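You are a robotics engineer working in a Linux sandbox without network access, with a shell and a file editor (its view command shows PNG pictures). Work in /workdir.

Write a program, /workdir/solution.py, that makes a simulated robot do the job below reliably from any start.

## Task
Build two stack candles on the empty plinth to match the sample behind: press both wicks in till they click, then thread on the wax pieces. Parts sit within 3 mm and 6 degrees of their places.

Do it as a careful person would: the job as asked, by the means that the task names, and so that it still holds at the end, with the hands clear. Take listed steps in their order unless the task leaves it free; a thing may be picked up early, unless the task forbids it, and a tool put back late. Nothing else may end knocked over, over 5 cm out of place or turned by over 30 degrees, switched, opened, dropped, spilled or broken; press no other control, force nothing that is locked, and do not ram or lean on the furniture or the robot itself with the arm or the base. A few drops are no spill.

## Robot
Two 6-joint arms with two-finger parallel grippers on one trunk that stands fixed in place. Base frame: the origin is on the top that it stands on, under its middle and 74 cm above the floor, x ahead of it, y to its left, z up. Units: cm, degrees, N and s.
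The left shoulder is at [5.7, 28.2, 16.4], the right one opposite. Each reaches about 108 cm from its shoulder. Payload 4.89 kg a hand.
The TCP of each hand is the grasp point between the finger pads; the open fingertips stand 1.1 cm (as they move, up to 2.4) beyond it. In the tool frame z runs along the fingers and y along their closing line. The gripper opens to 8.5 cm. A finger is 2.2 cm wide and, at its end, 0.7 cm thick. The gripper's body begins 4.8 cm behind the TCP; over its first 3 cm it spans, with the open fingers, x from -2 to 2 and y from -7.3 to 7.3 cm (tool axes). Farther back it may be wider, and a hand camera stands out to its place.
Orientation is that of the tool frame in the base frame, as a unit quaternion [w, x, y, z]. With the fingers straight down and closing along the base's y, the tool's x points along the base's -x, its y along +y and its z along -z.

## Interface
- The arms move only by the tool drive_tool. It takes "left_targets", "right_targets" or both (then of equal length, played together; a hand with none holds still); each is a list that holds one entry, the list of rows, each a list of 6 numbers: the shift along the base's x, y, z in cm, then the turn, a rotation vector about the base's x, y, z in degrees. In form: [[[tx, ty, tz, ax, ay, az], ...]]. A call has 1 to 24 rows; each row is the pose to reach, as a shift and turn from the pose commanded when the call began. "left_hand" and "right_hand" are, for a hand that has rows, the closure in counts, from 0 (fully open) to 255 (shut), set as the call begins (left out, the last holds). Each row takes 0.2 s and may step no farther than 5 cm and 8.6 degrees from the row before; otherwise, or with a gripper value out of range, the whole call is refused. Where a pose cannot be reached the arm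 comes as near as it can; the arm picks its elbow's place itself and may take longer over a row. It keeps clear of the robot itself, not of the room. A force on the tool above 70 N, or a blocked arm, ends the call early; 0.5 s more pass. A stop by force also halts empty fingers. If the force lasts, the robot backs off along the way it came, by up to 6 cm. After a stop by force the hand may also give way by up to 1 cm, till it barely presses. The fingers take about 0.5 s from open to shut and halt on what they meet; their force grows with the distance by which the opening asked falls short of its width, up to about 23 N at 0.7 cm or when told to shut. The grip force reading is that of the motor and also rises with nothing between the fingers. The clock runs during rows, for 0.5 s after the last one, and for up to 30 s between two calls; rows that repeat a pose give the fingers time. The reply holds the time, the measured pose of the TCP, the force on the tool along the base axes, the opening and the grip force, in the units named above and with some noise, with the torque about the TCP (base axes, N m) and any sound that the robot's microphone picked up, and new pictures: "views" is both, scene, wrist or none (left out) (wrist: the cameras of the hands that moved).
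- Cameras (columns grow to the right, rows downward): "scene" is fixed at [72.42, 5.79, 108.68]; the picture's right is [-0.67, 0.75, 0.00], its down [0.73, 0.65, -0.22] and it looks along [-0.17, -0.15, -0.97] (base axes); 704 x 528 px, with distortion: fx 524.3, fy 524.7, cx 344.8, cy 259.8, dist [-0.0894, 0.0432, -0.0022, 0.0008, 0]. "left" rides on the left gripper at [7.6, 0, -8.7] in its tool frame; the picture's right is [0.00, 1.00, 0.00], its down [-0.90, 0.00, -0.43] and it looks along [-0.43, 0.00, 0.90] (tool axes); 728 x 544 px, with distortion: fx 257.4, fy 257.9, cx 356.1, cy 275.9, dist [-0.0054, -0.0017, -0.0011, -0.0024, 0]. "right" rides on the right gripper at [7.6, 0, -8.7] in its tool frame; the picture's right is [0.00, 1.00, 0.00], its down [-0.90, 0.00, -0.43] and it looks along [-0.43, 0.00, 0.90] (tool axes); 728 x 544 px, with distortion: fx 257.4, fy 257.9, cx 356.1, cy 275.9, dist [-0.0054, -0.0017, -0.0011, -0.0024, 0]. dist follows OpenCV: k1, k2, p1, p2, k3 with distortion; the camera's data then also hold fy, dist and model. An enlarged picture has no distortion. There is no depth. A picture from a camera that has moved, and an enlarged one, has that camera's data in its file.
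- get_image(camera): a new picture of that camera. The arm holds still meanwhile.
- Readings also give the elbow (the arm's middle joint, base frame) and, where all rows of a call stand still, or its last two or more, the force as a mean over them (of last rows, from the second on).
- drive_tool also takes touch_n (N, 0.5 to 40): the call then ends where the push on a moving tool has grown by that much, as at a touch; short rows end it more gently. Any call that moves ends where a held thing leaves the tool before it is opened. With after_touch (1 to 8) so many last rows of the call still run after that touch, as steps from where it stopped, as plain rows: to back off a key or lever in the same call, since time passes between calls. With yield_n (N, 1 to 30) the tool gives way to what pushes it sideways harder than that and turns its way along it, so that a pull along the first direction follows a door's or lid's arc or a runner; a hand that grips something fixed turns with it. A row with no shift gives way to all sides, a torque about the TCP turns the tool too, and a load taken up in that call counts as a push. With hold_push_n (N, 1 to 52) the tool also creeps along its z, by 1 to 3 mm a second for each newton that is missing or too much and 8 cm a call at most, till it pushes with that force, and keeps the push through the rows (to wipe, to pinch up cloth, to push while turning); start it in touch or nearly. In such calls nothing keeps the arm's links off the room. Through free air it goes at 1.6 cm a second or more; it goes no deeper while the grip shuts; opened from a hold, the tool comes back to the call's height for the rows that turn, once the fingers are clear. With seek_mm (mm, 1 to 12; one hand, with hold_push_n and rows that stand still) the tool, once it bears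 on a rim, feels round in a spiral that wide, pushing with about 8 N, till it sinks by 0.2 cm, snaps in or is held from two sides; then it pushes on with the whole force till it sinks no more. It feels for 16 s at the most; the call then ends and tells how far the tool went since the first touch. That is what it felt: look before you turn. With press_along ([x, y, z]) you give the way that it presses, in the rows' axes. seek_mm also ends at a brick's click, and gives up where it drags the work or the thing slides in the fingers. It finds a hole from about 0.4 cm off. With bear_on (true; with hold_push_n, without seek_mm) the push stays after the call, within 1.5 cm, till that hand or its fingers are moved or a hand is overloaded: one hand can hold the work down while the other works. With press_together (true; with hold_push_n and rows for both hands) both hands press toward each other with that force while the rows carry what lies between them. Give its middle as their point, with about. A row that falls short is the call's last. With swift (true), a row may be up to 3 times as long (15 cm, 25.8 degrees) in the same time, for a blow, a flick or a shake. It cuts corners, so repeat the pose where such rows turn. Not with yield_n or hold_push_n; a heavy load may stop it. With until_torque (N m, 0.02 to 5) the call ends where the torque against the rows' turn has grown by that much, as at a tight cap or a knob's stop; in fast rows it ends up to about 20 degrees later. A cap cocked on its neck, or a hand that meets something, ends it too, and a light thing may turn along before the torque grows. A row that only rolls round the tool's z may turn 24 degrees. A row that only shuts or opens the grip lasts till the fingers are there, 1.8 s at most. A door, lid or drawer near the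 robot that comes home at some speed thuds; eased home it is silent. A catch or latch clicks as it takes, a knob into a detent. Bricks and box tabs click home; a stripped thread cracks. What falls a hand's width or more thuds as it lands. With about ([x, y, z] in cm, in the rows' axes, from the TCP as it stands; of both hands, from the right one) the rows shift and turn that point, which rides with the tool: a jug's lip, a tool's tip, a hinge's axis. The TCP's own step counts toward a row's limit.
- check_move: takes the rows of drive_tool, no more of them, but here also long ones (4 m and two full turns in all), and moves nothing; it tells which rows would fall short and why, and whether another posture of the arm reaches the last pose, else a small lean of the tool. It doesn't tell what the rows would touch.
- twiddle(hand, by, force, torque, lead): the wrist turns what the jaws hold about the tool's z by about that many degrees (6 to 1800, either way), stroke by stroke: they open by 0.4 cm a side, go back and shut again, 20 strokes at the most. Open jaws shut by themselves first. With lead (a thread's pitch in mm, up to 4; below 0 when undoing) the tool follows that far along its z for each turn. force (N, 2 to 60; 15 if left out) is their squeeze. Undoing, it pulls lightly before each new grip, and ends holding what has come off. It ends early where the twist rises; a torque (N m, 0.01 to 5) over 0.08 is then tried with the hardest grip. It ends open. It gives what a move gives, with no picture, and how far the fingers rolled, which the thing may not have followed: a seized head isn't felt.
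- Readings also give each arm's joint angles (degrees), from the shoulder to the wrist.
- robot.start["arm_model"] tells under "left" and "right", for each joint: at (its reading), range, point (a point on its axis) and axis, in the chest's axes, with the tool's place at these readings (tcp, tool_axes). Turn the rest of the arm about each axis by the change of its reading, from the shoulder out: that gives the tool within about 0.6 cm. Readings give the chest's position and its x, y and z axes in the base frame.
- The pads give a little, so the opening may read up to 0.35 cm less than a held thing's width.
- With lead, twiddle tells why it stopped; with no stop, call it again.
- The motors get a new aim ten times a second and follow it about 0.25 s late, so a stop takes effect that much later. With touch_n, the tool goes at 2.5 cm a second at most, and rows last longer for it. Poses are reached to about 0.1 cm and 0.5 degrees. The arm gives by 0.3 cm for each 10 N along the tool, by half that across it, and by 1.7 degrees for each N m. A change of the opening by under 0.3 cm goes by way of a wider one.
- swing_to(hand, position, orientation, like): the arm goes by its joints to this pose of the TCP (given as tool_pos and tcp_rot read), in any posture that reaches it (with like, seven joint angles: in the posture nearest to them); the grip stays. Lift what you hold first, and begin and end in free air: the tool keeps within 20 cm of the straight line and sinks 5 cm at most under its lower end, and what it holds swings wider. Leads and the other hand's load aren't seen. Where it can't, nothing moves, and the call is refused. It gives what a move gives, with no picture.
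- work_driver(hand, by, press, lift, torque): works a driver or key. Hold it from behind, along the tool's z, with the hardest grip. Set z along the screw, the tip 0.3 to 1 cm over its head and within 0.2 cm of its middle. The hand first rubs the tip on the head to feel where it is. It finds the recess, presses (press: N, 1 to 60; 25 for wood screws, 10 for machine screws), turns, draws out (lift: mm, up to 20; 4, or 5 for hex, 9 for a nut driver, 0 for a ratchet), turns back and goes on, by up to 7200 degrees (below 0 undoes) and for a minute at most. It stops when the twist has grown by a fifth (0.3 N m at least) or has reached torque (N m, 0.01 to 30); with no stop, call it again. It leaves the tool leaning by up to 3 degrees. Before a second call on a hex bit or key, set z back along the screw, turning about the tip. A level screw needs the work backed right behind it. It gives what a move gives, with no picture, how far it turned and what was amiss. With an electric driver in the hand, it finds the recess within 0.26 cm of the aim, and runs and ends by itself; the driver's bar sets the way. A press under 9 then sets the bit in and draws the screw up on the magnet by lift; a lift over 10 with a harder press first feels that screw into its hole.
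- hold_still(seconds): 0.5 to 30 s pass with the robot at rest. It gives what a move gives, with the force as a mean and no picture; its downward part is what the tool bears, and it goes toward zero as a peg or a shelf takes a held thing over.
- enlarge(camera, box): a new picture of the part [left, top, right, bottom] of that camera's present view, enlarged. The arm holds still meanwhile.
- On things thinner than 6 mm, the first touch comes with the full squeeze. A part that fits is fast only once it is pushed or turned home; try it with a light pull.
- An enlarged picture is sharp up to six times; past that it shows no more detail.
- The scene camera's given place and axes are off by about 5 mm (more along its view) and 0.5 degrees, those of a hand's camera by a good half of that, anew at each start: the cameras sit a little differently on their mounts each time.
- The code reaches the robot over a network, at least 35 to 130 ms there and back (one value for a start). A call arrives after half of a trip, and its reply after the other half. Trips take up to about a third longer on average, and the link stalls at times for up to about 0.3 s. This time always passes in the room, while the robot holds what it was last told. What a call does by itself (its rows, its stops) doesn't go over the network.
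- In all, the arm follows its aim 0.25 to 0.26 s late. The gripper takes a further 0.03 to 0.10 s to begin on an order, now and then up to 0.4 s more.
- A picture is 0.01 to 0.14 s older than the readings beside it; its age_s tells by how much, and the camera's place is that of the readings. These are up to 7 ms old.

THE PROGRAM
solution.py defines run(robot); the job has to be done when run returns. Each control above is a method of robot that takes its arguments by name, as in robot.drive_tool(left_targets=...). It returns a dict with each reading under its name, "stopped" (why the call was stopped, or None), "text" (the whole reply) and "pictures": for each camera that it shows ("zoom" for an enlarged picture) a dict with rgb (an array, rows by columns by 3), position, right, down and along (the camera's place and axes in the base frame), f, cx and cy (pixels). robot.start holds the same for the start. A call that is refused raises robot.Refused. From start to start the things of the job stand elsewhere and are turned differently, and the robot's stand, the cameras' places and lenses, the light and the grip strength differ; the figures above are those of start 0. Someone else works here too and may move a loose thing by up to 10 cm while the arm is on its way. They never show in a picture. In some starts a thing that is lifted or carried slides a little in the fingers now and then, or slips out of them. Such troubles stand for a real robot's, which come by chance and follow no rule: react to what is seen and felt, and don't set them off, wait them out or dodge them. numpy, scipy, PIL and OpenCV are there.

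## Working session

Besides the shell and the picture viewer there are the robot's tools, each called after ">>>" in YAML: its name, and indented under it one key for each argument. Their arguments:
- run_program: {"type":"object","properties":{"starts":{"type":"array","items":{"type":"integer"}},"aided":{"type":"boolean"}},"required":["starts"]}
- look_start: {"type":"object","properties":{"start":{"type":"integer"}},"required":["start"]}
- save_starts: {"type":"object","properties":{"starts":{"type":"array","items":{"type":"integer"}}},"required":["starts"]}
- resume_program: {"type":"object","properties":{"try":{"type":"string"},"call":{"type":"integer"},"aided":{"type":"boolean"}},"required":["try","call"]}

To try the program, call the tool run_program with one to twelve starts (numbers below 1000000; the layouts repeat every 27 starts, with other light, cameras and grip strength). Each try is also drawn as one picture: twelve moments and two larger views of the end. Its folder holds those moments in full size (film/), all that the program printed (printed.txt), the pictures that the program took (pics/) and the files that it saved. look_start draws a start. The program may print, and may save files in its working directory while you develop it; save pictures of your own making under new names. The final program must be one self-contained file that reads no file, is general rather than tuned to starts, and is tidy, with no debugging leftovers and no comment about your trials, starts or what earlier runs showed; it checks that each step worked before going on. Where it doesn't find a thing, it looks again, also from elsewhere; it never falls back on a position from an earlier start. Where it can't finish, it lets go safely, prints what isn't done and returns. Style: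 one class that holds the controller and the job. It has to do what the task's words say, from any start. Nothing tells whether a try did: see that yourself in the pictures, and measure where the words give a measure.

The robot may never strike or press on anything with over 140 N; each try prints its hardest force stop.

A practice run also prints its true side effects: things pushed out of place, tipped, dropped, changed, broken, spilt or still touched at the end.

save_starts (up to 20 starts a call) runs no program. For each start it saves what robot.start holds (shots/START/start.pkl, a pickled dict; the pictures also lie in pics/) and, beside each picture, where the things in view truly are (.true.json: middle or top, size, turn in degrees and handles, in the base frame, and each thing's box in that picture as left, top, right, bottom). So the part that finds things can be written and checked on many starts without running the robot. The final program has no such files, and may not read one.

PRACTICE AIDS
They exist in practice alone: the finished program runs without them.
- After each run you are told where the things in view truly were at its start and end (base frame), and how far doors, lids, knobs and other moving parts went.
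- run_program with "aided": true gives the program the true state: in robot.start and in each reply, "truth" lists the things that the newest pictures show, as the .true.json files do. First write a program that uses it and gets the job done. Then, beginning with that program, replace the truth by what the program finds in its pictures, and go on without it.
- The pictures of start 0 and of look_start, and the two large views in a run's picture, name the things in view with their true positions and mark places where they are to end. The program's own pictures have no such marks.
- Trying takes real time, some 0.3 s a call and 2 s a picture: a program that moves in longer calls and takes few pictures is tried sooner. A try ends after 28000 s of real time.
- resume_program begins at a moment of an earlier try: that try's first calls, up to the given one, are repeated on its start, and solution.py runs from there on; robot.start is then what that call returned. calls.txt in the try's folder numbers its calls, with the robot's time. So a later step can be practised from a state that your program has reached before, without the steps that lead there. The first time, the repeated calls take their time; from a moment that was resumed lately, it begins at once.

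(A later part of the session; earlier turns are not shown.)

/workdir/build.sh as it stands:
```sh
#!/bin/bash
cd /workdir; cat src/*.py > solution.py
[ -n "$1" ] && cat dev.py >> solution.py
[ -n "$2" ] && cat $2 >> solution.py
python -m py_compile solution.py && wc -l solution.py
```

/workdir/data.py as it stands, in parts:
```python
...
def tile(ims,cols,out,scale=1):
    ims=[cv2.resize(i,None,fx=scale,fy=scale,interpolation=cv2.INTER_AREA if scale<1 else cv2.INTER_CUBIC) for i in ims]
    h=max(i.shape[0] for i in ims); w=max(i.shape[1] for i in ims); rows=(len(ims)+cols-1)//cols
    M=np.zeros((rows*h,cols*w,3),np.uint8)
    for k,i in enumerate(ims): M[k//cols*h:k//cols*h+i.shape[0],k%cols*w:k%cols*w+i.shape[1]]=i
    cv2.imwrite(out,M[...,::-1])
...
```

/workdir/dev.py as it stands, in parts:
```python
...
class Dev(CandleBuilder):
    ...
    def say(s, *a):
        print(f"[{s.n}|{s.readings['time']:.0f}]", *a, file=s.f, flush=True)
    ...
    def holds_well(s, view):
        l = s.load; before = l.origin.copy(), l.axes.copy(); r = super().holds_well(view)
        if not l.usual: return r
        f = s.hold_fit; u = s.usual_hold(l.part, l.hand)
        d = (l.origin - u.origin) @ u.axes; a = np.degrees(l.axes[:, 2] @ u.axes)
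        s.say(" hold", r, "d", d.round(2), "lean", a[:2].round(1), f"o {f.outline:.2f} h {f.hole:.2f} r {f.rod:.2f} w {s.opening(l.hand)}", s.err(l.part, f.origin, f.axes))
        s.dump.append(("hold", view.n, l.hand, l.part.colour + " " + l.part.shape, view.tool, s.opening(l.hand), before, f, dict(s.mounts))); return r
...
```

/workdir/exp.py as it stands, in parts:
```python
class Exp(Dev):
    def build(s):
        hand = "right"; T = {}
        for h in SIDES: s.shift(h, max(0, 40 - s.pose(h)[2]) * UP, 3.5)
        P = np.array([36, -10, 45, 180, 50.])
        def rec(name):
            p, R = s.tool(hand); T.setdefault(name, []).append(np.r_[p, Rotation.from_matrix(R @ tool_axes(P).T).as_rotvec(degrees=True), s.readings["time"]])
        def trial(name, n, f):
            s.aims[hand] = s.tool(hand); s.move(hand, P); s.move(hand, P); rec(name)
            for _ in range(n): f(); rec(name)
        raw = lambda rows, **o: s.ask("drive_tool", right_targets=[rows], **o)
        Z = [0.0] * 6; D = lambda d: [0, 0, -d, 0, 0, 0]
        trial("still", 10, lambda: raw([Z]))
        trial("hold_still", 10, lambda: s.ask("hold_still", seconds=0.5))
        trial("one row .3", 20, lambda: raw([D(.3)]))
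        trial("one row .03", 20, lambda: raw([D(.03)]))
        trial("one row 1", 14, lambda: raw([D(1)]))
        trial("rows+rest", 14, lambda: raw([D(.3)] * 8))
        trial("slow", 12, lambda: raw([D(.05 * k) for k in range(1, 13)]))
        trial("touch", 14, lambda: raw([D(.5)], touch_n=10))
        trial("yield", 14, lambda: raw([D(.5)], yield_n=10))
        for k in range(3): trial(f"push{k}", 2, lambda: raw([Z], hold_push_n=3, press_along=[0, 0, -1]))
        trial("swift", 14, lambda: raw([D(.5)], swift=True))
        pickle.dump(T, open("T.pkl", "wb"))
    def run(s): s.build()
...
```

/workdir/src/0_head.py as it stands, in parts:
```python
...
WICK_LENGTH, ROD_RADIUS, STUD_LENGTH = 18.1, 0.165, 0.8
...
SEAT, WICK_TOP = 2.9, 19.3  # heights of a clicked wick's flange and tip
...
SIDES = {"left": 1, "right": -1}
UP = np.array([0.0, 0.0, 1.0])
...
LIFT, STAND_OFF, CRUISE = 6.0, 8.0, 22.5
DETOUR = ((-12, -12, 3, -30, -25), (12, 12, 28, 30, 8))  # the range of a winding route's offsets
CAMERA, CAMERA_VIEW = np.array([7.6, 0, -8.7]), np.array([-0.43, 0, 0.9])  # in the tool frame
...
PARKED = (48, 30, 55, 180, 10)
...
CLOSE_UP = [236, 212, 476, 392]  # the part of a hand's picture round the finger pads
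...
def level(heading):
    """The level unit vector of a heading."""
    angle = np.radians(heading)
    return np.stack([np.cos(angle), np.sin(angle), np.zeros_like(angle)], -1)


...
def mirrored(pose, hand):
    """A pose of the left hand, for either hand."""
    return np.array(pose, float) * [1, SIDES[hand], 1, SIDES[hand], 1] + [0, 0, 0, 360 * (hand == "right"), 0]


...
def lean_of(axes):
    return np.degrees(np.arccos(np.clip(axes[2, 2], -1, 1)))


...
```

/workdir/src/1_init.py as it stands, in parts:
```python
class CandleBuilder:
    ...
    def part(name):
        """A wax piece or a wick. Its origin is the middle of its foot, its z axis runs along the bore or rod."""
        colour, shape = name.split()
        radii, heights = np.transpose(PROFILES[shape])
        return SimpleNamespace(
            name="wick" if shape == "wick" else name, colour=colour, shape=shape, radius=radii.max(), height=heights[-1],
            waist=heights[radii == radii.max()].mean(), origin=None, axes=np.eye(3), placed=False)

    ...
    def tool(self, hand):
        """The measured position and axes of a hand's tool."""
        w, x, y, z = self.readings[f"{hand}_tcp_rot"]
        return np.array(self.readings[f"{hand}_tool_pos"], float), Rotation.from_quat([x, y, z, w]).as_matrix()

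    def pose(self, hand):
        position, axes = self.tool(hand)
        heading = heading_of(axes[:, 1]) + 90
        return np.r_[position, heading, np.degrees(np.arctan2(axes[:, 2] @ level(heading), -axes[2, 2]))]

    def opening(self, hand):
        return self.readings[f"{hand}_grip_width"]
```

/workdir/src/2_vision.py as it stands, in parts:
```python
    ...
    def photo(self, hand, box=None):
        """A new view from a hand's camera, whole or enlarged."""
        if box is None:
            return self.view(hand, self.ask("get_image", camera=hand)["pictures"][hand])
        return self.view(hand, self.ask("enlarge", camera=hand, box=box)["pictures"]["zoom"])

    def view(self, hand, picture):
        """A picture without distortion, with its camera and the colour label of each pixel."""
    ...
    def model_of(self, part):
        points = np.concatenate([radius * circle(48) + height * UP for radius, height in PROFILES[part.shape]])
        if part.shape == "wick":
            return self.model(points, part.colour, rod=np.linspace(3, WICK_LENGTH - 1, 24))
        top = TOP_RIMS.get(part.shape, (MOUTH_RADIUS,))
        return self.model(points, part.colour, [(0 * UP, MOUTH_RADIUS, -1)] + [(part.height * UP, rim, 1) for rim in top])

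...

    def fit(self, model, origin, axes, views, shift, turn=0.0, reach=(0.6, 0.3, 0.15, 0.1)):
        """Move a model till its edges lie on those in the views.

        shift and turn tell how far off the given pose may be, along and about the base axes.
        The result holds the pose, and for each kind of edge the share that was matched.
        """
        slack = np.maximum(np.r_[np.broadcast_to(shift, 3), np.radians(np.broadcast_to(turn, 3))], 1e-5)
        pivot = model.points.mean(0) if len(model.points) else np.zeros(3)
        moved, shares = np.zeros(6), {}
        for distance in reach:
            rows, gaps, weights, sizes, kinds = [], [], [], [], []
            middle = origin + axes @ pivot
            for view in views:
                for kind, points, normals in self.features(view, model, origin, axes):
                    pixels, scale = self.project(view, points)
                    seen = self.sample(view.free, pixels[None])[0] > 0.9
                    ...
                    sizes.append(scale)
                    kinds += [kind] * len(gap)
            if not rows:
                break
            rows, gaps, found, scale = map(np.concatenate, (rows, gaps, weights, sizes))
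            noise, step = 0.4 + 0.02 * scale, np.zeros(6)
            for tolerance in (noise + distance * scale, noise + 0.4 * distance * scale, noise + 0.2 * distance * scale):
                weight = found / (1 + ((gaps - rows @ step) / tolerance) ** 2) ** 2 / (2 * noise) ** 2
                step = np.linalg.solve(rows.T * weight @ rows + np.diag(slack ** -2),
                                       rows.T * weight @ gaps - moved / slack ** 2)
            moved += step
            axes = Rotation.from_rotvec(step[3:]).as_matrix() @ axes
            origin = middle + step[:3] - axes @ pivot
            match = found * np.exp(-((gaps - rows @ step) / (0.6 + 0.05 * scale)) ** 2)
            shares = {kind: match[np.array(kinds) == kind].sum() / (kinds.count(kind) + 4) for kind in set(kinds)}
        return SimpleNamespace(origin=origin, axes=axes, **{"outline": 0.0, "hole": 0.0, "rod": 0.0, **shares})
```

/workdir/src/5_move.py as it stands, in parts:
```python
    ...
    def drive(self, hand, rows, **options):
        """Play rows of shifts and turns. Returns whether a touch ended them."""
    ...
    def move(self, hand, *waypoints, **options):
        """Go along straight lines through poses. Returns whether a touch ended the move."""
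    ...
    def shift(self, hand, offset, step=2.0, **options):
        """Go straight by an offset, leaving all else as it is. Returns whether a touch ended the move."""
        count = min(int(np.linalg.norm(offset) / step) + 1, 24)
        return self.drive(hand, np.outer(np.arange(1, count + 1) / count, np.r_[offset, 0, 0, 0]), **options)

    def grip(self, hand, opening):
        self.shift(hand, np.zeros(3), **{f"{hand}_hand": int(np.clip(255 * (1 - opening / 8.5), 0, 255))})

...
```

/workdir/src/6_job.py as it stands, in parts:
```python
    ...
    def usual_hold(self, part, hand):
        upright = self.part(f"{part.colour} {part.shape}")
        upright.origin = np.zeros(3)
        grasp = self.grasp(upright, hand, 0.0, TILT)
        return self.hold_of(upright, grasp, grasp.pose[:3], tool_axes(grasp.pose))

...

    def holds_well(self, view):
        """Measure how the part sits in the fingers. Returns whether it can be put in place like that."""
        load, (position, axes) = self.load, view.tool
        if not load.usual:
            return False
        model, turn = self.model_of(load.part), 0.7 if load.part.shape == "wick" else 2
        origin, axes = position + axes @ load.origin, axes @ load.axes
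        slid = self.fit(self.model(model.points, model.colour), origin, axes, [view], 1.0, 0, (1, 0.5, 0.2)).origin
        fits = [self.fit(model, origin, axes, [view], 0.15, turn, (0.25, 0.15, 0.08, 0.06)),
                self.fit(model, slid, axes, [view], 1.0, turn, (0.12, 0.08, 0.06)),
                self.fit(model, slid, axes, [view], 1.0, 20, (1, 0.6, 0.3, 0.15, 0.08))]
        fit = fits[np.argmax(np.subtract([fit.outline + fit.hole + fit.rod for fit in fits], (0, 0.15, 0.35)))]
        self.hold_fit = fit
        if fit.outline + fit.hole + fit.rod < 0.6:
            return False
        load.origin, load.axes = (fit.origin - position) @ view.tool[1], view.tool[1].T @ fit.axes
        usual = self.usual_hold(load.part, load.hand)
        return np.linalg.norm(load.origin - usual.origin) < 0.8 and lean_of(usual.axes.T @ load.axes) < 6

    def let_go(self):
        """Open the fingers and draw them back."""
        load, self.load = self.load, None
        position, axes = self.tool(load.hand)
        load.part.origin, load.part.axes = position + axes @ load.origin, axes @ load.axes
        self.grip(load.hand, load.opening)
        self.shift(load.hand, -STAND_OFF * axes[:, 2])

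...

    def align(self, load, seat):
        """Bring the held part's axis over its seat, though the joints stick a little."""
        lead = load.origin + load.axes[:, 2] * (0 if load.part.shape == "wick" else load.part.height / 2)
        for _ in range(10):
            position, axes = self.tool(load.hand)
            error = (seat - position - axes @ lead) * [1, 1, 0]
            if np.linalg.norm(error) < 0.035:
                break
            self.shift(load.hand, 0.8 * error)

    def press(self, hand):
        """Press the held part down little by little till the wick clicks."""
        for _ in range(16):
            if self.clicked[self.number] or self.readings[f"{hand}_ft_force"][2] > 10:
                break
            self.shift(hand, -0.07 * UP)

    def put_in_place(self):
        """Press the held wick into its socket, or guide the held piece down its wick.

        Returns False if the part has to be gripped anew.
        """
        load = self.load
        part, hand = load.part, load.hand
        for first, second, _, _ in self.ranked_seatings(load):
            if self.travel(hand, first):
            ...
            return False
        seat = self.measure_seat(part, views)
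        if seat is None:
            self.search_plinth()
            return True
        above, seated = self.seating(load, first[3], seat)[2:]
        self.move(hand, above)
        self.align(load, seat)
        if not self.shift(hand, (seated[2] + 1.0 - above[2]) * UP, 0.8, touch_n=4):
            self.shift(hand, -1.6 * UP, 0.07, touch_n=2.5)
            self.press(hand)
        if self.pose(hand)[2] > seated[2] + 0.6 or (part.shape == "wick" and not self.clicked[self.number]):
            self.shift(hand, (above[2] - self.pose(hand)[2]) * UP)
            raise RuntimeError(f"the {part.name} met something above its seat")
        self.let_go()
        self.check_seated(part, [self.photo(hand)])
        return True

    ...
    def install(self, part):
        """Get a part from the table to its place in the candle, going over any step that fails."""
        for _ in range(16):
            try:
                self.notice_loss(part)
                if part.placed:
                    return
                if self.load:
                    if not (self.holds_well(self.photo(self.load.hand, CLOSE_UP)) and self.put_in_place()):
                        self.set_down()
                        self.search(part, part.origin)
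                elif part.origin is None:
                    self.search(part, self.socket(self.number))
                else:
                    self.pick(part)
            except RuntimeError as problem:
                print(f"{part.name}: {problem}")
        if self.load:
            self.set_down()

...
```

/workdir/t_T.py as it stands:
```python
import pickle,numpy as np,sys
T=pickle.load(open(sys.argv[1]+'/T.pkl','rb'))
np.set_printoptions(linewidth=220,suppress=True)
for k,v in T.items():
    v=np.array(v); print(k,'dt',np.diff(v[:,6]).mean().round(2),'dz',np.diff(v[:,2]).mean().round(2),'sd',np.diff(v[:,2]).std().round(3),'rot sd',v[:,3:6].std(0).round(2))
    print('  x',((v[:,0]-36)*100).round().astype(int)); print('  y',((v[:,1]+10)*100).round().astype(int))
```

>>> run_program:
  starts: [1]
  aided: true

```text
start 1: the program ran to its end; ended at 204 s after 176 calls; force stops 0; side effects: none; picture: runs/022_start1/film.png
truly, at the start (base frame, cm): candle plinth middle [34.0, -12.8, 1.0], turned 85.0 degrees; green wax disc middle [53.6, -9.0, 0.8], turned -78.0 degrees; pink wax ball middle [33.0, 35.5, 1.7], turned 96.0 degrees; yellow wax spindle middle [54.1, 13.1, 1.2], turned 159.0 degrees; purple wax drum middle [30.0, -40.8, 1.4], turned -151.0 degrees; orange wax cone middle [51.4, 30.1, 1.4], turned -58.0 degrees; cream wax dome middle [46.8, 6.0, 1.0], turned 149.0 degrees; orange wax drum middle [59.4, 33.0, 1.4], turned 160.0 degrees; pink wax spindle middle [42.5, -40.4, 1.2], turned 158.0 degrees; blue wax disc middle [60.5, 21.0, 0.8], turned 6.0 degrees; green wax cone middle [54.5, -24.5, 1.4], turned 92.0 degrees; yellow wax ball middle [49.7, -33.4, 1.7], turned -169.0 degrees; purple wax dome middle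 [42.9, 17.5, 1.0], turned 13.0 degrees; brass footed wick middle [46.5, -24.5, 9.1], turned 85.0 degrees; brass footed wick middle [37.2, 10.0, 9.1], turned -140.0 degrees
truly, at the end (base frame, cm): candle plinth middle [34.0, -12.8, 1.0], turned 85.0 degrees; green wax disc middle [53.6, -9.0, 0.8], turned -78.0 degrees; pink wax ball middle [33.0, 35.5, 1.7], turned 96.0 degrees; yellow wax spindle middle [54.1, 13.1, 1.2], turned 159.0 degrees; purple wax drum middle [30.0, -40.8, 1.4], turned -151.0 degrees; orange wax cone middle [51.4, 30.1, 1.4], turned -58.0 degrees; cream wax dome middle [46.8, 6.0, 1.0], turned 149.0 degrees; orange wax drum middle [59.4, 33.0, 1.4], turned 160.0 degrees; pink wax spindle middle [42.5, -40.4, 1.2], turned 158.0 degrees; blue wax disc middle [60.5, 21.0, 0.8], turned 6.0 degrees; green wax cone middle [54.5, -24.5, 1.4], turned 92.0 degrees; yellow wax ball middle [49.7, -33.4, 1.7], turned -169.0 degrees; purple wax dome middle [42.9, 17.5, 1.0], turned 13.0 degrees; brass footed wick middle [46.5, -24.5, 9.1], turned 85.0 degrees; brass footed wick middle [37.2, 10.0, 9.1], turned -140.0 degrees; finished sample middle [16.9, 1.0, 12.2], turned 92.0 degrees
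```

```bash
cd /workdir && python t_T.py runs/022_start1
```

```text
still dt 0.81 dz 0.0 sd 0.0 rot sd [0. 0. 0.]
  x [-9 -8 -8 -8 -8 -8 -8 -8 -8 -8 -8]
  y [-7 -7 -7 -7 -7 -7 -7 -7 -7 -7 -7]
hold_still dt 1.11 dz 0.0 sd 0.0 rot sd [0. 0. 0.]
  x [-1 -1 -1 -1 -1 -1 -1 -1 -1 -1 -1]
  y [-2 -2 -2 -2 -2 -2 -2 -2 -2 -2 -2]
one row .3 dt 0.82 dz -0.3 sd 0.029 rot sd [0.02 0.   0.04]
  x [ -1  -1  -4  -3   0  -3  -2  -3  -9 -10   2   2  -3  -3  -8  -7 -20 -13 -16 -15  -4]
  y [ 6 -3 -2 -3  0  1 -2 -2 -3 -2 -3 -2 -3 -3 -7 -6 -5 -4 -5 -5 -3]
one row .03 dt 0.84 dz -0.03 sd 0.051 rot sd [0.01 0.   0.02]
  x [-5 -4 -4 -5  1  0  0  0  0  3  2 -1  0  2  2  2  2  2  2  0  0]
  y [ 6 -4 -4 -2  4  3  3  3  3 -7 -7  4  4  4  4  4  2  2  2  2  2]
one row 1 dt 0.82 dz -1.0 sd 0.054 rot sd [0.05 0.05 0.05]
  x [ 2 -1  1  1  1  8  4 -4  2 -9 -7 -1 -7 -4 -5]
  y [-8  3  1  1  3 -7 -8 -2  1  2  1 -9 -4 -2  4]
rows+rest dt 2.22 dz -0.29 sd 0.045 rot sd [0. 0. 0.]
  x [ 6 -2  6  7  5  1 10  9  6  8  5  6  9  9  6]
  y [ 4  3  3  3  4 -7 -5 -6 -5 -7 -6 -7 -7 -6 -7]
slow dt 3.03 dz -0.6 sd 0.059 rot sd [0. 0. 0.]
  x [ 4 -9 -5 -8 -8 -6 -4 -4 -5 -7  3 -7 -6]
  y [ 5 -4  0  0  6  0  2  1 10  6  1 -1  0]
touch dt 0.82 dz -0.5 sd 0.059 rot sd [0.03 0.04 0.06]
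  x [ 3  2  2  4  2  2  4 10  6  5  6  7 17  5  5]
  y [ 3  4  3  5  2  3 -4 -1 -1 -2  0 -1 -2 -2  1]
yield dt 0.82 dz -0.5 sd 0.034 rot sd [0.03 0.04 0.07]
  x [4 4 4 5 5 4 5 5 4 3 6 2 5 3 5]
  y [6 7 5 6 6 5 6 5 5 4 6 5 7 7 7]
push0 dt 0.8 dz -0.06 sd 0.065 rot sd [0. 0. 0.]
  x [-3 -3 -1]
  y [2 2 3]
push1 dt 0.9 dz -0.06 sd 0.075 rot sd [0. 0. 0.]
  x [0 1 0]
  y [-3 -4 -5]
push2 dt 0.85 dz -0.05 sd 0.045 rot sd [0. 0. 0.]
  x [0 0 1]
  y [-3 -3  8]
swift dt 0.81 dz -0.5 sd 0.054 rot sd [0.1  0.06 0.07]
  x [  0 -13  -6  -7  -7 -15 -16  -5  -8 -11 -11  -9  -7  -9  -9]
  y [ -4  -4  -3  -4  -2 -13  -8  -8  -9 -10 -11  -9  -7 -10  -8]
```

```bash
cd /workdir && python - <<'E'
s=open('exp.py').read()
a=s.index('        trial("still"'); b=s.index('        pickle.dump')
s=s[:a]+'''        for k, P[3] in enumerate((180, 135, 240)):
            trial(f"yield {k}", 14, lambda: raw([D(.5)], yield_n=10))
            trial(f"plain {k}", 14, lambda: raw([D(.5)]))
            trial(f"yield long {k}", 5, lambda: raw([D(.5 * i) for i in range(1, 8)], yield_n=3))
        trial("yield side", 14, lambda: raw([[.05, .03, 0, 0, 0, 0]], yield_n=10))
        trial("yield tiny", 14, lambda: raw([[.01, -.02, -.2, 0, 0, 0]], yield_n=10))
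        trial("yield touch", 14, lambda: raw([D(.25), D(.5)], yield_n=10, touch_n=3))
        trial("yield grip", 6, lambda: raw([Z], yield_n=10, right_hand=int(s.chance.integers(100))))
'''+s[b:]
open('exp.py','w').write(s)
E
./build.sh dev exp.py
```

```text
1259 solution.py
```

>>> run_program:
  starts: [1]
  aided: true

```text
start 1: the program ran to its end; ended at 181 s after 175 calls; force stops 0; side effects: none; picture: runs/023_start1/film.png
truly, at the start (base frame, cm): candle plinth middle [34.0, -12.8, 1.0], turned 85.0 degrees; green wax disc middle [53.6, -9.0, 0.8], turned -78.0 degrees; pink wax ball middle [33.0, 35.5, 1.7], turned 96.0 degrees; yellow wax spindle middle [54.1, 13.1, 1.2], turned 159.0 degrees; purple wax drum middle [30.0, -40.8, 1.4], turned -151.0 degrees; orange wax cone middle [51.4, 30.1, 1.4], turned -58.0 degrees; cream wax dome middle [46.8, 6.0, 1.0], turned 149.0 degrees; orange wax drum middle [59.4, 33.0, 1.4], turned 160.0 degrees; pink wax spindle middle [42.5, -40.4, 1.2], turned 158.0 degrees; blue wax disc middle [60.5, 21.0, 0.8], turned 6.0 degrees; green wax cone middle [54.5, -24.5, 1.4], turned 92.0 degrees; yellow wax ball middle [49.7, -33.4, 1.7], turned -169.0 degrees; purple wax dome middle [42.9, 17.5, 1.0], turned 13.0 degrees; brass footed wick middle [46.5, -24.5, 9.1], turned 85.0 degrees; brass footed wick middle [37.2, 10.0, 9.1], turned -140.0 degrees
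truly, at the end (base frame, cm): candle plinth middle [34.0, -12.8, 1.0], turned 85.0 degrees; green wax disc middle [53.6, -9.0, 0.8], turned -78.0 degrees; pink wax ball middle [33.0, 35.5, 1.7], turned 96.0 degrees; yellow wax spindle middle [54.1, 13.1, 1.2], turned 159.0 degrees; purple wax drum middle [30.0, -40.8, 1.4], turned -151.0 degrees; orange wax cone middle [51.4, 30.1, 1.4], turned -58.0 degrees; cream wax dome middle [46.8, 6.0, 1.0], turned 149.0 degrees; orange wax drum middle [59.4, 33.0, 1.4], turned 160.0 degrees; pink wax spindle middle [42.5, -40.4, 1.2], turned 158.0 degrees; blue wax disc middle [60.5, 21.0, 0.8], turned 6.0 degrees; green wax cone middle [54.5, -24.5, 1.4], turned 92.0 degrees; yellow wax ball middle [49.7, -33.4, 1.7], turned -169.0 degrees; purple wax dome middle [42.9, 17.5, 1.0], turned 13.0 degrees; brass footed wick middle [46.5, -24.5, 9.1], turned 85.0 degrees; brass footed wick middle [37.2, 10.0, 9.1], turned -140.0 degrees
```

```bash
cd /workdir && python t_T.py runs/023_start1
```

```text
yield 0 dt 0.81 dz -0.5 sd 0.043 rot sd [0.01 0.03 0.03]
  x [-9 -5 -7 -7 -6 -6 -8 -5 -9 -7 -6 -6 -5 -6 -4]
  y [ -7  -8  -7  -7  -8  -8  -8  -6  -9  -8  -5  -7  -6 -11 -12]
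plain 0 dt 0.82 dz -0.5 sd 0.044 rot sd [0. 0. 0.]
  x [-2 -1 -4  1 -1  1  0  0  1  0  0 -1  1  7  4]
  y [ 4  4  7  7  7  6  9 -1  2  2  0  0  0  0  2]
yield long 0 dt 2.02 dz -3.51 sd 0.041 rot sd [0.   0.04 0.  ]
  x [ 0  1  0 -3 -2  0]
  y [1 2 3 4 0 3]
yield 1 dt 0.82 dz -0.5 sd 0.041 rot sd [0.   0.01 0.01]
  x [-4 -1 -1 -2  0 -1 -5 -2 -6  0 -1  1  1 -2 -1]
  y [4 4 5 2 4 3 4 3 4 4 1 4 2 1 2]
plain 1 dt 0.83 dz -0.51 sd 0.045 rot sd [0.04 0.02 0.03]
  x [ -2  -2   4   2   3  -6  -7  -4 -17 -12 -11  -4   0  -3   0]
  y [-2 -1  1  0  2 -1 -2  1 -7 -5 -6  4  3  5  4]
yield long 1 dt 2.02 dz -3.5 sd 0.075 rot sd [0.04 0.   0.03]
  x [ -6  -5 -10 -10  -8  -6]
  y [-6 -5 -5 -4 -3 -3]
yield 2 dt 0.81 dz -0.5 sd 0.051 rot sd [0.02 0.02 0.04]
  x [3 3 3 3 2 3 3 3 1 3 1 2 1 4 2]
  y [ 0 -2 -3  0 -1  0  1  0  1  2  1  2  0  2  3]
plain 2 dt 0.81 dz -0.5 sd 0.039 rot sd [0.01 0.02 0.01]
  x [ 3  6  2 -1 -3 -2 -3 -3 -4 -4 -3 -3 -4 -5 -2]
  y [-4 -2 -4 -8 -9  2  2  1  1  0  2  1  3  1 -4]
yield long 2 dt 2.02 dz -3.49 sd 0.045 rot sd [0.04 0.   0.03]
  x [-1 -1 -3 -5 -4 -2]
  y [ 5  7  3  2 -2 -1]
yield side dt 0.82 dz -0.0 sd 0.016 rot sd [0.03 0.04 0.06]
  x [ 3  3 13 20 19 26 26 38 38 47 47 57 62 61 70]
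  y [-11 -11 -10  -2  -5   6   6   6   7  18  18  19  26  24  25]
yield tiny dt 0.82 dz -0.2 sd 0.023 rot sd [0. 0. 0.]
  x [ 3  4  6  3  5  3 10  9 12 10  8 10 19 22 22]
  y [  5   6   4   5  -5  -3  -4  -5 -14 -15 -14 -14 -12 -22 -23]
yield touch dt 1.04 dz -0.5 sd 0.028 rot sd [0.03 0.03 0.05]
  x [-2  0 -2 -1 -3 -3 -2 -2 -1 -2 -3 -3 -3 -5 -4]
  y [-4 -2 -6 -3 -4 -4 -5 -4 -4 -4 -4 -4 -1 -4 -2]
yield grip dt 1.07 dz -0.0 sd 0.005 rot sd [0. 0. 0.]
  x [0 0 0 0 0 0 0]
  y [6 7 7 7 7 7 7]
```

```bash
cd /workdir
cat > exp.py <<'E'


class Exp(Dev):
    def run(s):
        for h in SIDES: s.shift(h, max(0, 40 - s.pose(h)[2]) * UP, 3.5)
        for h in SIDES: s.move(h, mirrored(PARKED, h))
        for hand in SIDES:
            for k, P in enumerate([(36, 10, 45, 180, 50), (30, -5, 45, 225, 50), (40, 20, 45, 150, 50)]):
                P = mirrored(P, hand)
                for name, side in (("A", [.4, .4]), ("B", [1.0, 1.0])):
                    s.move(hand, P + [2, 3, 0, 0, 0]); s.move(hand, P); E = []
                    err = lambda: (P[:3] - s.tool(hand)[0]) * [1, 1, 0]
                    for _ in range(5):
                        rows = np.c_[err() + [[*side, .6], [0, 0, .6], [0, 0, .3], [0, 0, 0]], np.zeros((4, 3))]
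                        s.drive(hand, rows, yield_n=10); E.append(-err()[:2])
                    E.append([0, 0])
                    for d in (2, 2, 4, 8):
                        s.shift(hand, -d * UP, 0.5, yield_n=10, touch_n=4); E.append(-err()[:2])
                    print(hand, k, name, " ".join("%3d,%3d |" % tuple(np.round(np.array(e) * 100)) for e in E))
            s.move(hand, mirrored(PARKED, hand))


def run(robot):
    Exp(robot).run()
E
./build.sh dev exp.py
```

```text
1255 solution.py
```

>>> run_program:
  starts: [1]
  aided: true

```text
start 1: the program ran to its end; ended at 255 s after 138 calls; force stops 0; side effects: none; picture: runs/024_start1/film.png
truly, at the start (base frame, cm): candle plinth middle [34.0, -12.8, 1.0], turned 85.0 degrees; green wax disc middle [53.6, -9.0, 0.8], turned -78.0 degrees; pink wax ball middle [33.0, 35.5, 1.7], turned 96.0 degrees; yellow wax spindle middle [54.1, 13.1, 1.2], turned 159.0 degrees; purple wax drum middle [30.0, -40.8, 1.4], turned -151.0 degrees; orange wax cone middle [51.4, 30.1, 1.4], turned -58.0 degrees; cream wax dome middle [46.8, 6.0, 1.0], turned 149.0 degrees; orange wax drum middle [59.4, 33.0, 1.4], turned 160.0 degrees; pink wax spindle middle [42.5, -40.4, 1.2], turned 158.0 degrees; blue wax disc middle [60.5, 21.0, 0.8], turned 6.0 degrees; green wax cone middle [54.5, -24.5, 1.4], turned 92.0 degrees; yellow wax ball middle [49.7, -33.4, 1.7], turned -169.0 degrees; purple wax dome middle [42.9, 17.5, 1.0], turned 13.0 degrees; brass footed wick middle [46.5, -24.5, 9.1], turned 85.0 degrees; brass footed wick middle [37.2, 10.0, 9.1], turned -140.0 degrees
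truly, at the end (base frame, cm): candle plinth middle [34.0, -12.8, 1.0], turned 85.0 degrees; green wax disc middle [53.6, -9.0, 0.8], turned -78.0 degrees; pink wax ball middle [33.0, 35.5, 1.7], turned 96.0 degrees; yellow wax spindle middle [54.1, 13.1, 1.2], turned 159.0 degrees; purple wax drum middle [30.0, -40.8, 1.4], turned -151.0 degrees; orange wax cone middle [51.4, 30.1, 1.4], turned -58.0 degrees; cream wax dome middle [46.8, 6.0, 1.0], turned 149.0 degrees; orange wax drum middle [59.4, 33.0, 1.4], turned 160.0 degrees; pink wax spindle middle [42.5, -40.4, 1.2], turned 158.0 degrees; blue wax disc middle [60.5, 21.0, 0.8], turned 6.0 degrees; green wax cone middle [54.5, -24.5, 1.4], turned 92.0 degrees; yellow wax ball middle [49.7, -33.4, 1.7], turned -169.0 degrees; purple wax dome middle [42.9, 17.5, 1.0], turned 13.0 degrees; brass footed wick middle [46.5, -24.5, 9.1], turned 85.0 degrees; brass footed wick middle [37.2, 10.0, 9.1], turned -140.0 degrees
left 0 A   0, -6 |  -2,  4 |  -1, -1 |  -5, -1 |   0,  4 |   0,  0 |   4, -1 |   0, -1 |   6, -1 |   5, -3 |
left 0 B   4,  2 |  -2,  2 |   0, -4 |   1,  0 |   0,  1 |   0,  0 |  -2,  3 |  -1,  2 |  -3,  2 |  -4,  1 |
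left 1 A   0,  0 |   4, -3 |  -6,  1 |   0,  3 |   1,  0 |   0,  0 |   2, -2 |   4, -3 |   1, -6 |   1, -4 |
left 1 B   0,  0 |   0,  0 |  -1,  2 |   2, -3 |  -4, -2 |   0,  0 |  -2,  7 |  -1, -2 |  -2, -3 |   1, -2 |
left 2 A   3,  1 |   2,  0 |   0, -2 |  -3,  1 |  -1, -1 |   0,  0 |  -1,  0 |  -2, -2 |  -4, -1 |  -1,  3 |
left 2 B  -3,  1 |   2, -2 |  -4,  0 |   2,  4 |  -1, -4 |   0,  0 |  -2, -5 |   1, -6 |  -4, -3 |   0, -5 |
right 0 A  -1,  0 |   0,  1 |   3,  0 |  -5,  0 |   2,  1 |   0,  0 |   6,  1 |   5,  2 |   2,  1 |   6,  0 |
right 0 B   2, -4 |  -2,  3 |   1, -1 |  -2,  3 |   1, -2 |   0,  0 |   2,  0 |   2, -1 |   1,  0 |  -3,  1 |
right 1 A   2,  4 |   3, -5 |  -3,  4 |   1, -1 |   2,  3 |   0,  0 |   3,  1 |  -2, -3 |   0,  0 |   3, -3 |
right 1 B  -2,  1 |  -3,  2 |   0, -4 |   2,  3 |   0, -2 |   0,  0 |   0,  2 |   0,  3 |   0, -3 |   1,  2 |
right 2 A   5, -4 |  -9, -2 |   6, -1 |  -4,  5 |   1, -1 |   0,  0 |   1, -2 |   2, -2 |   3, -6 |   2, -2 |
right 2 B  -2, -2 |   5, -3 |  -2,  3 |  -2,  0 |   2,  0 |   0,  0 |  -1,  1 |   1, -1 |   1,  0 |   2, -1 |
```

```bash
cd /workdir && python - <<'E'
def sub(p,old,new):
    s=open(p).read(); assert s.count(old)==1,(p,old,s.count(old)); open(p,'w').write(s.replace(old,new))
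def between(p,a,b,new):
    s=open(p).read(); i=s.index(a); j=s.index(b,i); open(p,'w').write(s[:i]+new+s[j:])
V='src/2_vision.py'
sub(V,'def fit(self, model, origin, axes, views, shift, turn=0.0, reach=(0.6, 0.3, 0.15, 0.1)):','def fit(self, model, origin, axes, views, shift, turn=0.0, reach=(0.6, 0.3, 0.15, 0.1), frame=np.eye(3)):')
sub(V,'along and about the base axes.','along and about the frame\'s axes.')
sub(V,'''        pivot = model.points''','''        frame = np.kron(np.eye(2), frame)
        prior = frame / slack ** 2 @ frame.T
        pivot = model.points''')
sub(V,'''                step = np.linalg.solve(rows.T * weight @ rows + np.diag(slack ** -2),
                                       rows.T * weight @ gaps - moved / slack ** 2)
''','''                step = np.linalg.solve(rows.T * weight @ rows + prior, rows.T * weight @ gaps - prior @ moved)
''')
J='src/6_job.py'
between(J,'    def holds_well(','    def let_go(','''    def holds_well(self, view):
        """Measure how the part sits in the fingers. Returns whether it can be put in place like that."""
        load, (position, tool) = self.load, view.tool
        model, usual = self.model_of(load.part), self.usual_hold(load.part, load.hand)
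        origin, axes, frame = position + tool @ load.origin, tool @ load.axes, tool @ usual.axes
        slid = self.fit(self.model(model.points, model.colour), origin, axes, [view], 1.0, 0, (1, 0.5, 0.2)).origin
        fits = [self.fit(model, origin, axes, [view], (0.3, 0.3, 0.04), (2, 0.2, 0), (0.35, 0.2, 0.1, 0.06), frame),
                self.fit(model, slid, axes, [view], 1.0, (2, 0.5, 0), (0.12, 0.08, 0.06), frame),
                self.fit(model, slid, axes, [view], 1.0, 20, (1, 0.6, 0.3, 0.15, 0.08))]
        fit = fits[np.argmax(np.subtract([fit.outline + fit.hole + fit.rod for fit in fits], (0, 0.2, 0.4)))]
        self.hold_fit = fit
        if fit.outline + fit.hole + fit.rod < 0.6:
            return False
        load.origin, load.axes = (fit.origin - position) @ tool, tool.T @ fit.axes
        return np.linalg.norm(load.origin - usual.origin) < 0.8 and lean_of(usual.axes.T @ load.axes) < 6

''')
between(J,'    def align(','    def put_in_place(','''    def align(self, load, seat):
        """Bring the held part upright over its seat. The joints stick in short steps, so each try takes a run-up."""
        lead = load.origin + load.axes[:, 2] * (0 if load.part.shape == "wick" else load.part.height / 2)
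        position, axes = self.tool(load.hand)
        turn = np.cross(axes @ load.axes[:, 2], UP)
        axes = Rotation.from_rotvec(turn).as_matrix() @ axes
        for gain in (1, 0.8, 0.5, 0.5, 0.4, 0.4, 0.4, 0.4):
            error = (seat - position - axes @ lead) * [1, 1, 0]
            if gain < 1 and np.linalg.norm(error) < 0.025:
                break
            turns = np.tile(np.degrees(turn) * (gain == 1), (len(RUN_UP), 1))
            self.drive(load.hand, np.c_[RUN_UP + gain * error, turns], yield_n=YIELD)
            position, axes = self.tool(load.hand)

    def press(self, hand):
        """Press the held part down little by little till the wick clicks."""
        for _ in range(16):
            if self.clicked[self.number] or self.readings[f"{hand}_ft_force"][2] > 10:
                break
            self.lower(hand, 0.07)

''')
between(J,'        if not self.shift(hand, (seated[2] + 1.0','        if self.pose(hand)[2] > seated[2] + 0.6','''        short = STUD_LENGTH + 0.2 if part.shape == "wick" else 0.25
        blocked = self.lower(hand, self.pose(hand)[2] - seated[2] - short, 0.8, touch_n=4)
        if not blocked and not self.clicked[self.number]:
            self.lower(hand, short + 0.6, 0.07, touch_n=2.5)
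            self.press(hand)
''')
sub(J,'if not (self.holds_well(self.photo(self.load.hand, CLOSE_UP)) and self.put_in_place()):','if not (self.load.usual and self.put_in_place()):')
sub('src/5_move.py','''    def grip(self''','''    def lower(self, hand, depth, step=2.0, **options):
        """Go straight down, as a yielding tool does best. Returns whether a touch ended the move."""
        return self.shift(hand, -depth * UP, step, yield_n=YIELD, **options)

    def grip(self''')
sub('src/0_head.py','DETOUR =','RUN_UP = np.array([(1, 1, 0.6), (0, 0, 0.6), (0, 0, 0.3), (0, 0, 0)])\nYIELD = 4.0\nDETOUR =')
sub('dev.py','''        if not l.usual: return r
''','')
E
cat > exp.py <<'E'


class Exp(Dev):
    def align(s, load, seat):
        super().align(load, seat); s.seat = seat
    def state(s):
        load, seat = s.load, s.seat
        p, R = s.tool(load.hand); f = p + R @ load.origin; ax = (R @ load.axes)[:, 2]
        e = (f + ax * load.part.height / 2 - seat)[:2]; h = s.pose(load.hand)[3]; e = np.array([level(h)[:2], level(h + 90)[:2]]) @ e
        s.say("     in %.2f" % (WICK_TOP - f[2]), "ahead/left", e.round(3)); return f[2], e
    def lower(s, hand, depth, step=2.0, **o):
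        if step != 0.8 or s.load.part.shape == "wick": return super().lower(hand, depth, step, **o)
        z, e = s.state(); d = min(depth, z + s.load.part.height - WICK_TOP + 0.1)
        if super().lower(hand, d, step, **o): return True
        z2, e = s.state(); v = s.photo(hand, [316, 230, 396, 310])
        s.dump.append(("bore", v.n, hand, s.load.part.name, v.tool, s.opening(hand), (s.load.origin, s.load.axes, s.seat, e, s.clicked[s.number]), None, dict(s.mounts)))
        r = depth - d > .05 and super().lower(hand, depth - d, step, **o); s.state(); return r


def run(robot):
    Exp(robot).run()
E
./build.sh dev exp.py
```

```text
1261 solution.py
```

>>> run_program:
  starts: [1,4,7]
  aided: true

```text
start 1: the program ran to its end; ended at 520 s after 324 calls; force stops 0; side effects: none; picture: runs/025_start1/film.png
truly, at the start (base frame, cm): candle plinth middle [34.0, -12.8, 1.0], turned 85.0 degrees; green wax disc middle [53.6, -9.0, 0.8], turned -78.0 degrees; pink wax ball middle [33.0, 35.5, 1.7], turned 96.0 degrees; yellow wax spindle middle [54.1, 13.1, 1.2], turned 159.0 degrees; purple wax drum middle [30.0, -40.8, 1.4], turned -151.0 degrees; orange wax cone middle [51.4, 30.1, 1.4], turned -58.0 degrees; cream wax dome middle [46.8, 6.0, 1.0], turned 149.0 degrees; orange wax drum middle [59.4, 33.0, 1.4], turned 160.0 degrees; pink wax spindle middle [42.5, -40.4, 1.2], turned 158.0 degrees; blue wax disc middle [60.5, 21.0, 0.8], turned 6.0 degrees; green wax cone middle [54.5, -24.5, 1.4], turned 92.0 degrees; yellow wax ball middle [49.7, -33.4, 1.7], turned -169.0 degrees; purple wax dome middle [42.9, 17.5, 1.0], turned 13.0 degrees; brass footed wick middle [46.5, -24.5, 9.1], turned 85.0 degrees; brass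 footed wick middle [37.2, 10.0, 9.1], turned -140.0 degrees
truly, at the end (base frame, cm): candle plinth middle [34.0, -12.8, 1.0], turned 85.0 degrees; green wax disc middle [33.6, -17.8, 3.7], turned -79.0 degrees; pink wax ball middle [33.6, -17.8, 6.2], turned 95.0 degrees; yellow wax spindle middle [33.6, -17.8, 9.1], turned 161.0 degrees; purple wax drum middle [33.6, -17.8, 11.7], turned -163.0 degrees; orange wax cone middle [33.6, -17.8, 14.5], turned -57.0 degrees; cream wax dome middle [33.6, -17.7, 16.9], turned 150.0 degrees; orange wax drum middle [34.5, -7.8, 4.3], turned 160.0 degrees; pink wax spindle middle [34.5, -7.8, 6.9], turned 160.0 degrees; blue wax disc middle [34.5, -7.8, 8.9], turned 51.0 degrees; green wax cone middle [34.5, -7.8, 11.1], turned 93.0 degrees; yellow wax ball middle [34.5, -7.8, 14.2], turned -170.0 degrees; purple wax dome middle [34.5, -7.8, 16.9], turned 16.0 degrees; brass footed wick middle [34.5, -7.8, 10.3], turned 84.0 degrees; brass footed wick middle [33.5, -17.8, 10.3], turned -155.0 degrees
Candle 1: done
Candle 2: done
|s.|s.|.|ps.|.|.|.|ps.|.|.|.|.|.|. 324 calls 520 s 772 real

start 4: the program ran to its end; ended at 617 s after 382 calls; force stops 0; side effects: none; picture: runs/025_start4/film.png
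truly, at the start (base frame, cm): candle plinth middle [30.7, -1.9, 1.0], turned 79.0 degrees; green wax disc middle [35.0, -18.8, 0.8], turned -28.0 degrees; pink wax ball middle [46.3, 23.0, 1.7], turned 100.0 degrees; yellow wax spindle middle [27.2, 34.3, 1.2], turned -114.0 degrees; purple wax drum middle [57.1, -34.8, 1.4], turned -140.0 degrees; orange wax cone middle [51.2, 5.5, 1.4], turned 129.0 degrees; cream wax dome middle [58.3, -26.0, 1.0], turned 154.0 degrees; orange wax drum middle [56.3, -1.8, 1.4], turned 17.0 degrees; pink wax spindle middle [44.3, -7.6, 1.2], turned 71.0 degrees; blue wax disc middle [56.1, 15.0, 0.8], turned 43.0 degrees; green wax cone middle [52.2, -44.5, 1.4], turned 154.0 degrees; yellow wax ball middle [42.6, -29.8, 1.7], turned -6.0 degrees; purple wax dome middle [34.2, 29.2, 1.0], turned -22.0 degrees; brass footed wick middle [22.3, -21.4, 9.1], turned 126.0 degrees; brass footed wick middle [26.7, 13.6, 9.1], turned 84.0 degrees
truly, at the end (base frame, cm): candle plinth middle [30.7, -1.9, 1.0], turned 80.0 degrees; green wax disc middle [29.8, -6.8, 3.7], turned -38.0 degrees; pink wax ball middle [29.9, -6.8, 6.2], turned 86.0 degrees; yellow wax spindle middle [29.8, -6.8, 9.1], turned -119.0 degrees; purple wax drum middle [29.8, -6.9, 11.7], turned -172.0 degrees; orange wax cone middle [29.9, -6.9, 14.5], turned 128.0 degrees; cream wax dome middle [29.8, -6.8, 16.9], turned 160.0 degrees; orange wax drum middle [31.6, 3.0, 4.3], turned 20.0 degrees; pink wax spindle middle [31.6, 3.0, 6.9], turned 70.0 degrees; blue wax disc middle [31.6, 3.0, 8.9], turned 39.0 degrees; green wax cone middle [31.7, 2.9, 11.1], turned 150.0 degrees; yellow wax ball middle [31.7, 2.9, 14.2], turned -9.0 degrees; purple wax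 dome middle [31.7, 3.0, 16.9], turned -26.0 degrees; brass footed wick middle [31.6, 3.0, 10.3], turned 128.0 degrees; brass footed wick middle [29.8, -6.9, 10.3], turned 42.0 degrees
wick: stopped in row 1 (right hand): the held thing left the tool; the commanded pose is now the measured one
green disc: stopped in row 4 (right hand): the held thing left the tool; the commanded pose is now the measured one
Candle 1: done
Candle 2: done
|s.|SXSs.|.|XS.|.|.|ps.|.|.|.|.|.|S.|. 382 calls 617 s 889 real

start 7: the program ran to its end; ended at 507 s after 327 calls; force stops 0; side effects: none; picture: runs/025_start7/film.png
truly, at the start (base frame, cm): candle plinth middle [38.7, 12.2, 1.0], turned 9.0 degrees; green wax disc middle [37.1, -22.4, 0.8], turned 105.0 degrees; pink wax ball middle [39.2, 24.8, 1.7], turned 178.0 degrees; yellow wax spindle middle [49.2, 44.3, 1.2], turned 54.0 degrees; purple wax drum middle [51.8, -30.0, 1.4], turned -149.0 degrees; orange wax cone middle [55.3, 22.6, 1.4], turned -151.0 degrees; cream wax dome middle [40.7, -13.1, 1.0], turned 107.0 degrees; orange wax drum middle [25.7, 49.5, 1.4], turned 51.0 degrees; pink wax spindle middle [55.7, -17.6, 1.2], turned -110.0 degrees; blue wax disc middle [56.3, 32.7, 0.8], turned 123.0 degrees; green wax cone middle [38.2, -2.0, 1.4], turned 101.0 degrees; yellow wax ball middle [52.8, 6.2, 1.7], turned -4.0 degrees; purple wax dome middle [45.0, 4.6, 1.0], turned 45.0 degrees; brass footed wick middle [28.3, -18.1, 7.5], turned -28.0 degrees; brass footed wick middle [29.5, 31.3, 9.1], turned -17.0 degrees; finished sample middle [24.9, 3.1, 12.2], turned 106.0 degrees
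truly, at the end (base frame, cm): candle plinth middle [38.7, 12.2, 1.0], turned 9.0 degrees; green wax disc middle [43.6, 13.0, 3.7], turned 73.0 degrees; pink wax ball middle [43.6, 13.0, 6.2], turned 176.0 degrees; yellow wax spindle middle [43.7, 13.0, 9.1], turned 54.0 degrees; purple wax drum middle [43.6, 13.0, 11.7], turned -149.0 degrees; orange wax cone middle [43.6, 13.0, 14.5], turned -152.0 degrees; cream wax dome middle [43.6, 13.0, 16.9], turned 108.0 degrees; orange wax drum middle [33.8, 11.4, 4.3], turned 34.0 degrees; pink wax spindle middle [33.8, 11.4, 6.9], turned 157.0 degrees; blue wax disc middle [33.8, 11.4, 8.9], turned 63.0 degrees; green wax cone middle [33.8, 11.5, 11.1], turned 85.0 degrees; yellow wax ball middle [33.9, 11.4, 14.2], turned -50.0 degrees; purple wax dome middle [33.8, 11.4, 16.9], turned 59.0 degrees; brass footed wick middle [33.8, 11.4, 10.3], turned -27.0 degrees; brass footed wick middle [43.6, 13.0, 10.3], turned -16.0 degrees
Candle 1: done
Candle 2: done
|s.|s.|.|.|.|.|MMps.|.|ps.|ps.|.|.|.|. 327 calls 507 s 765 real
```

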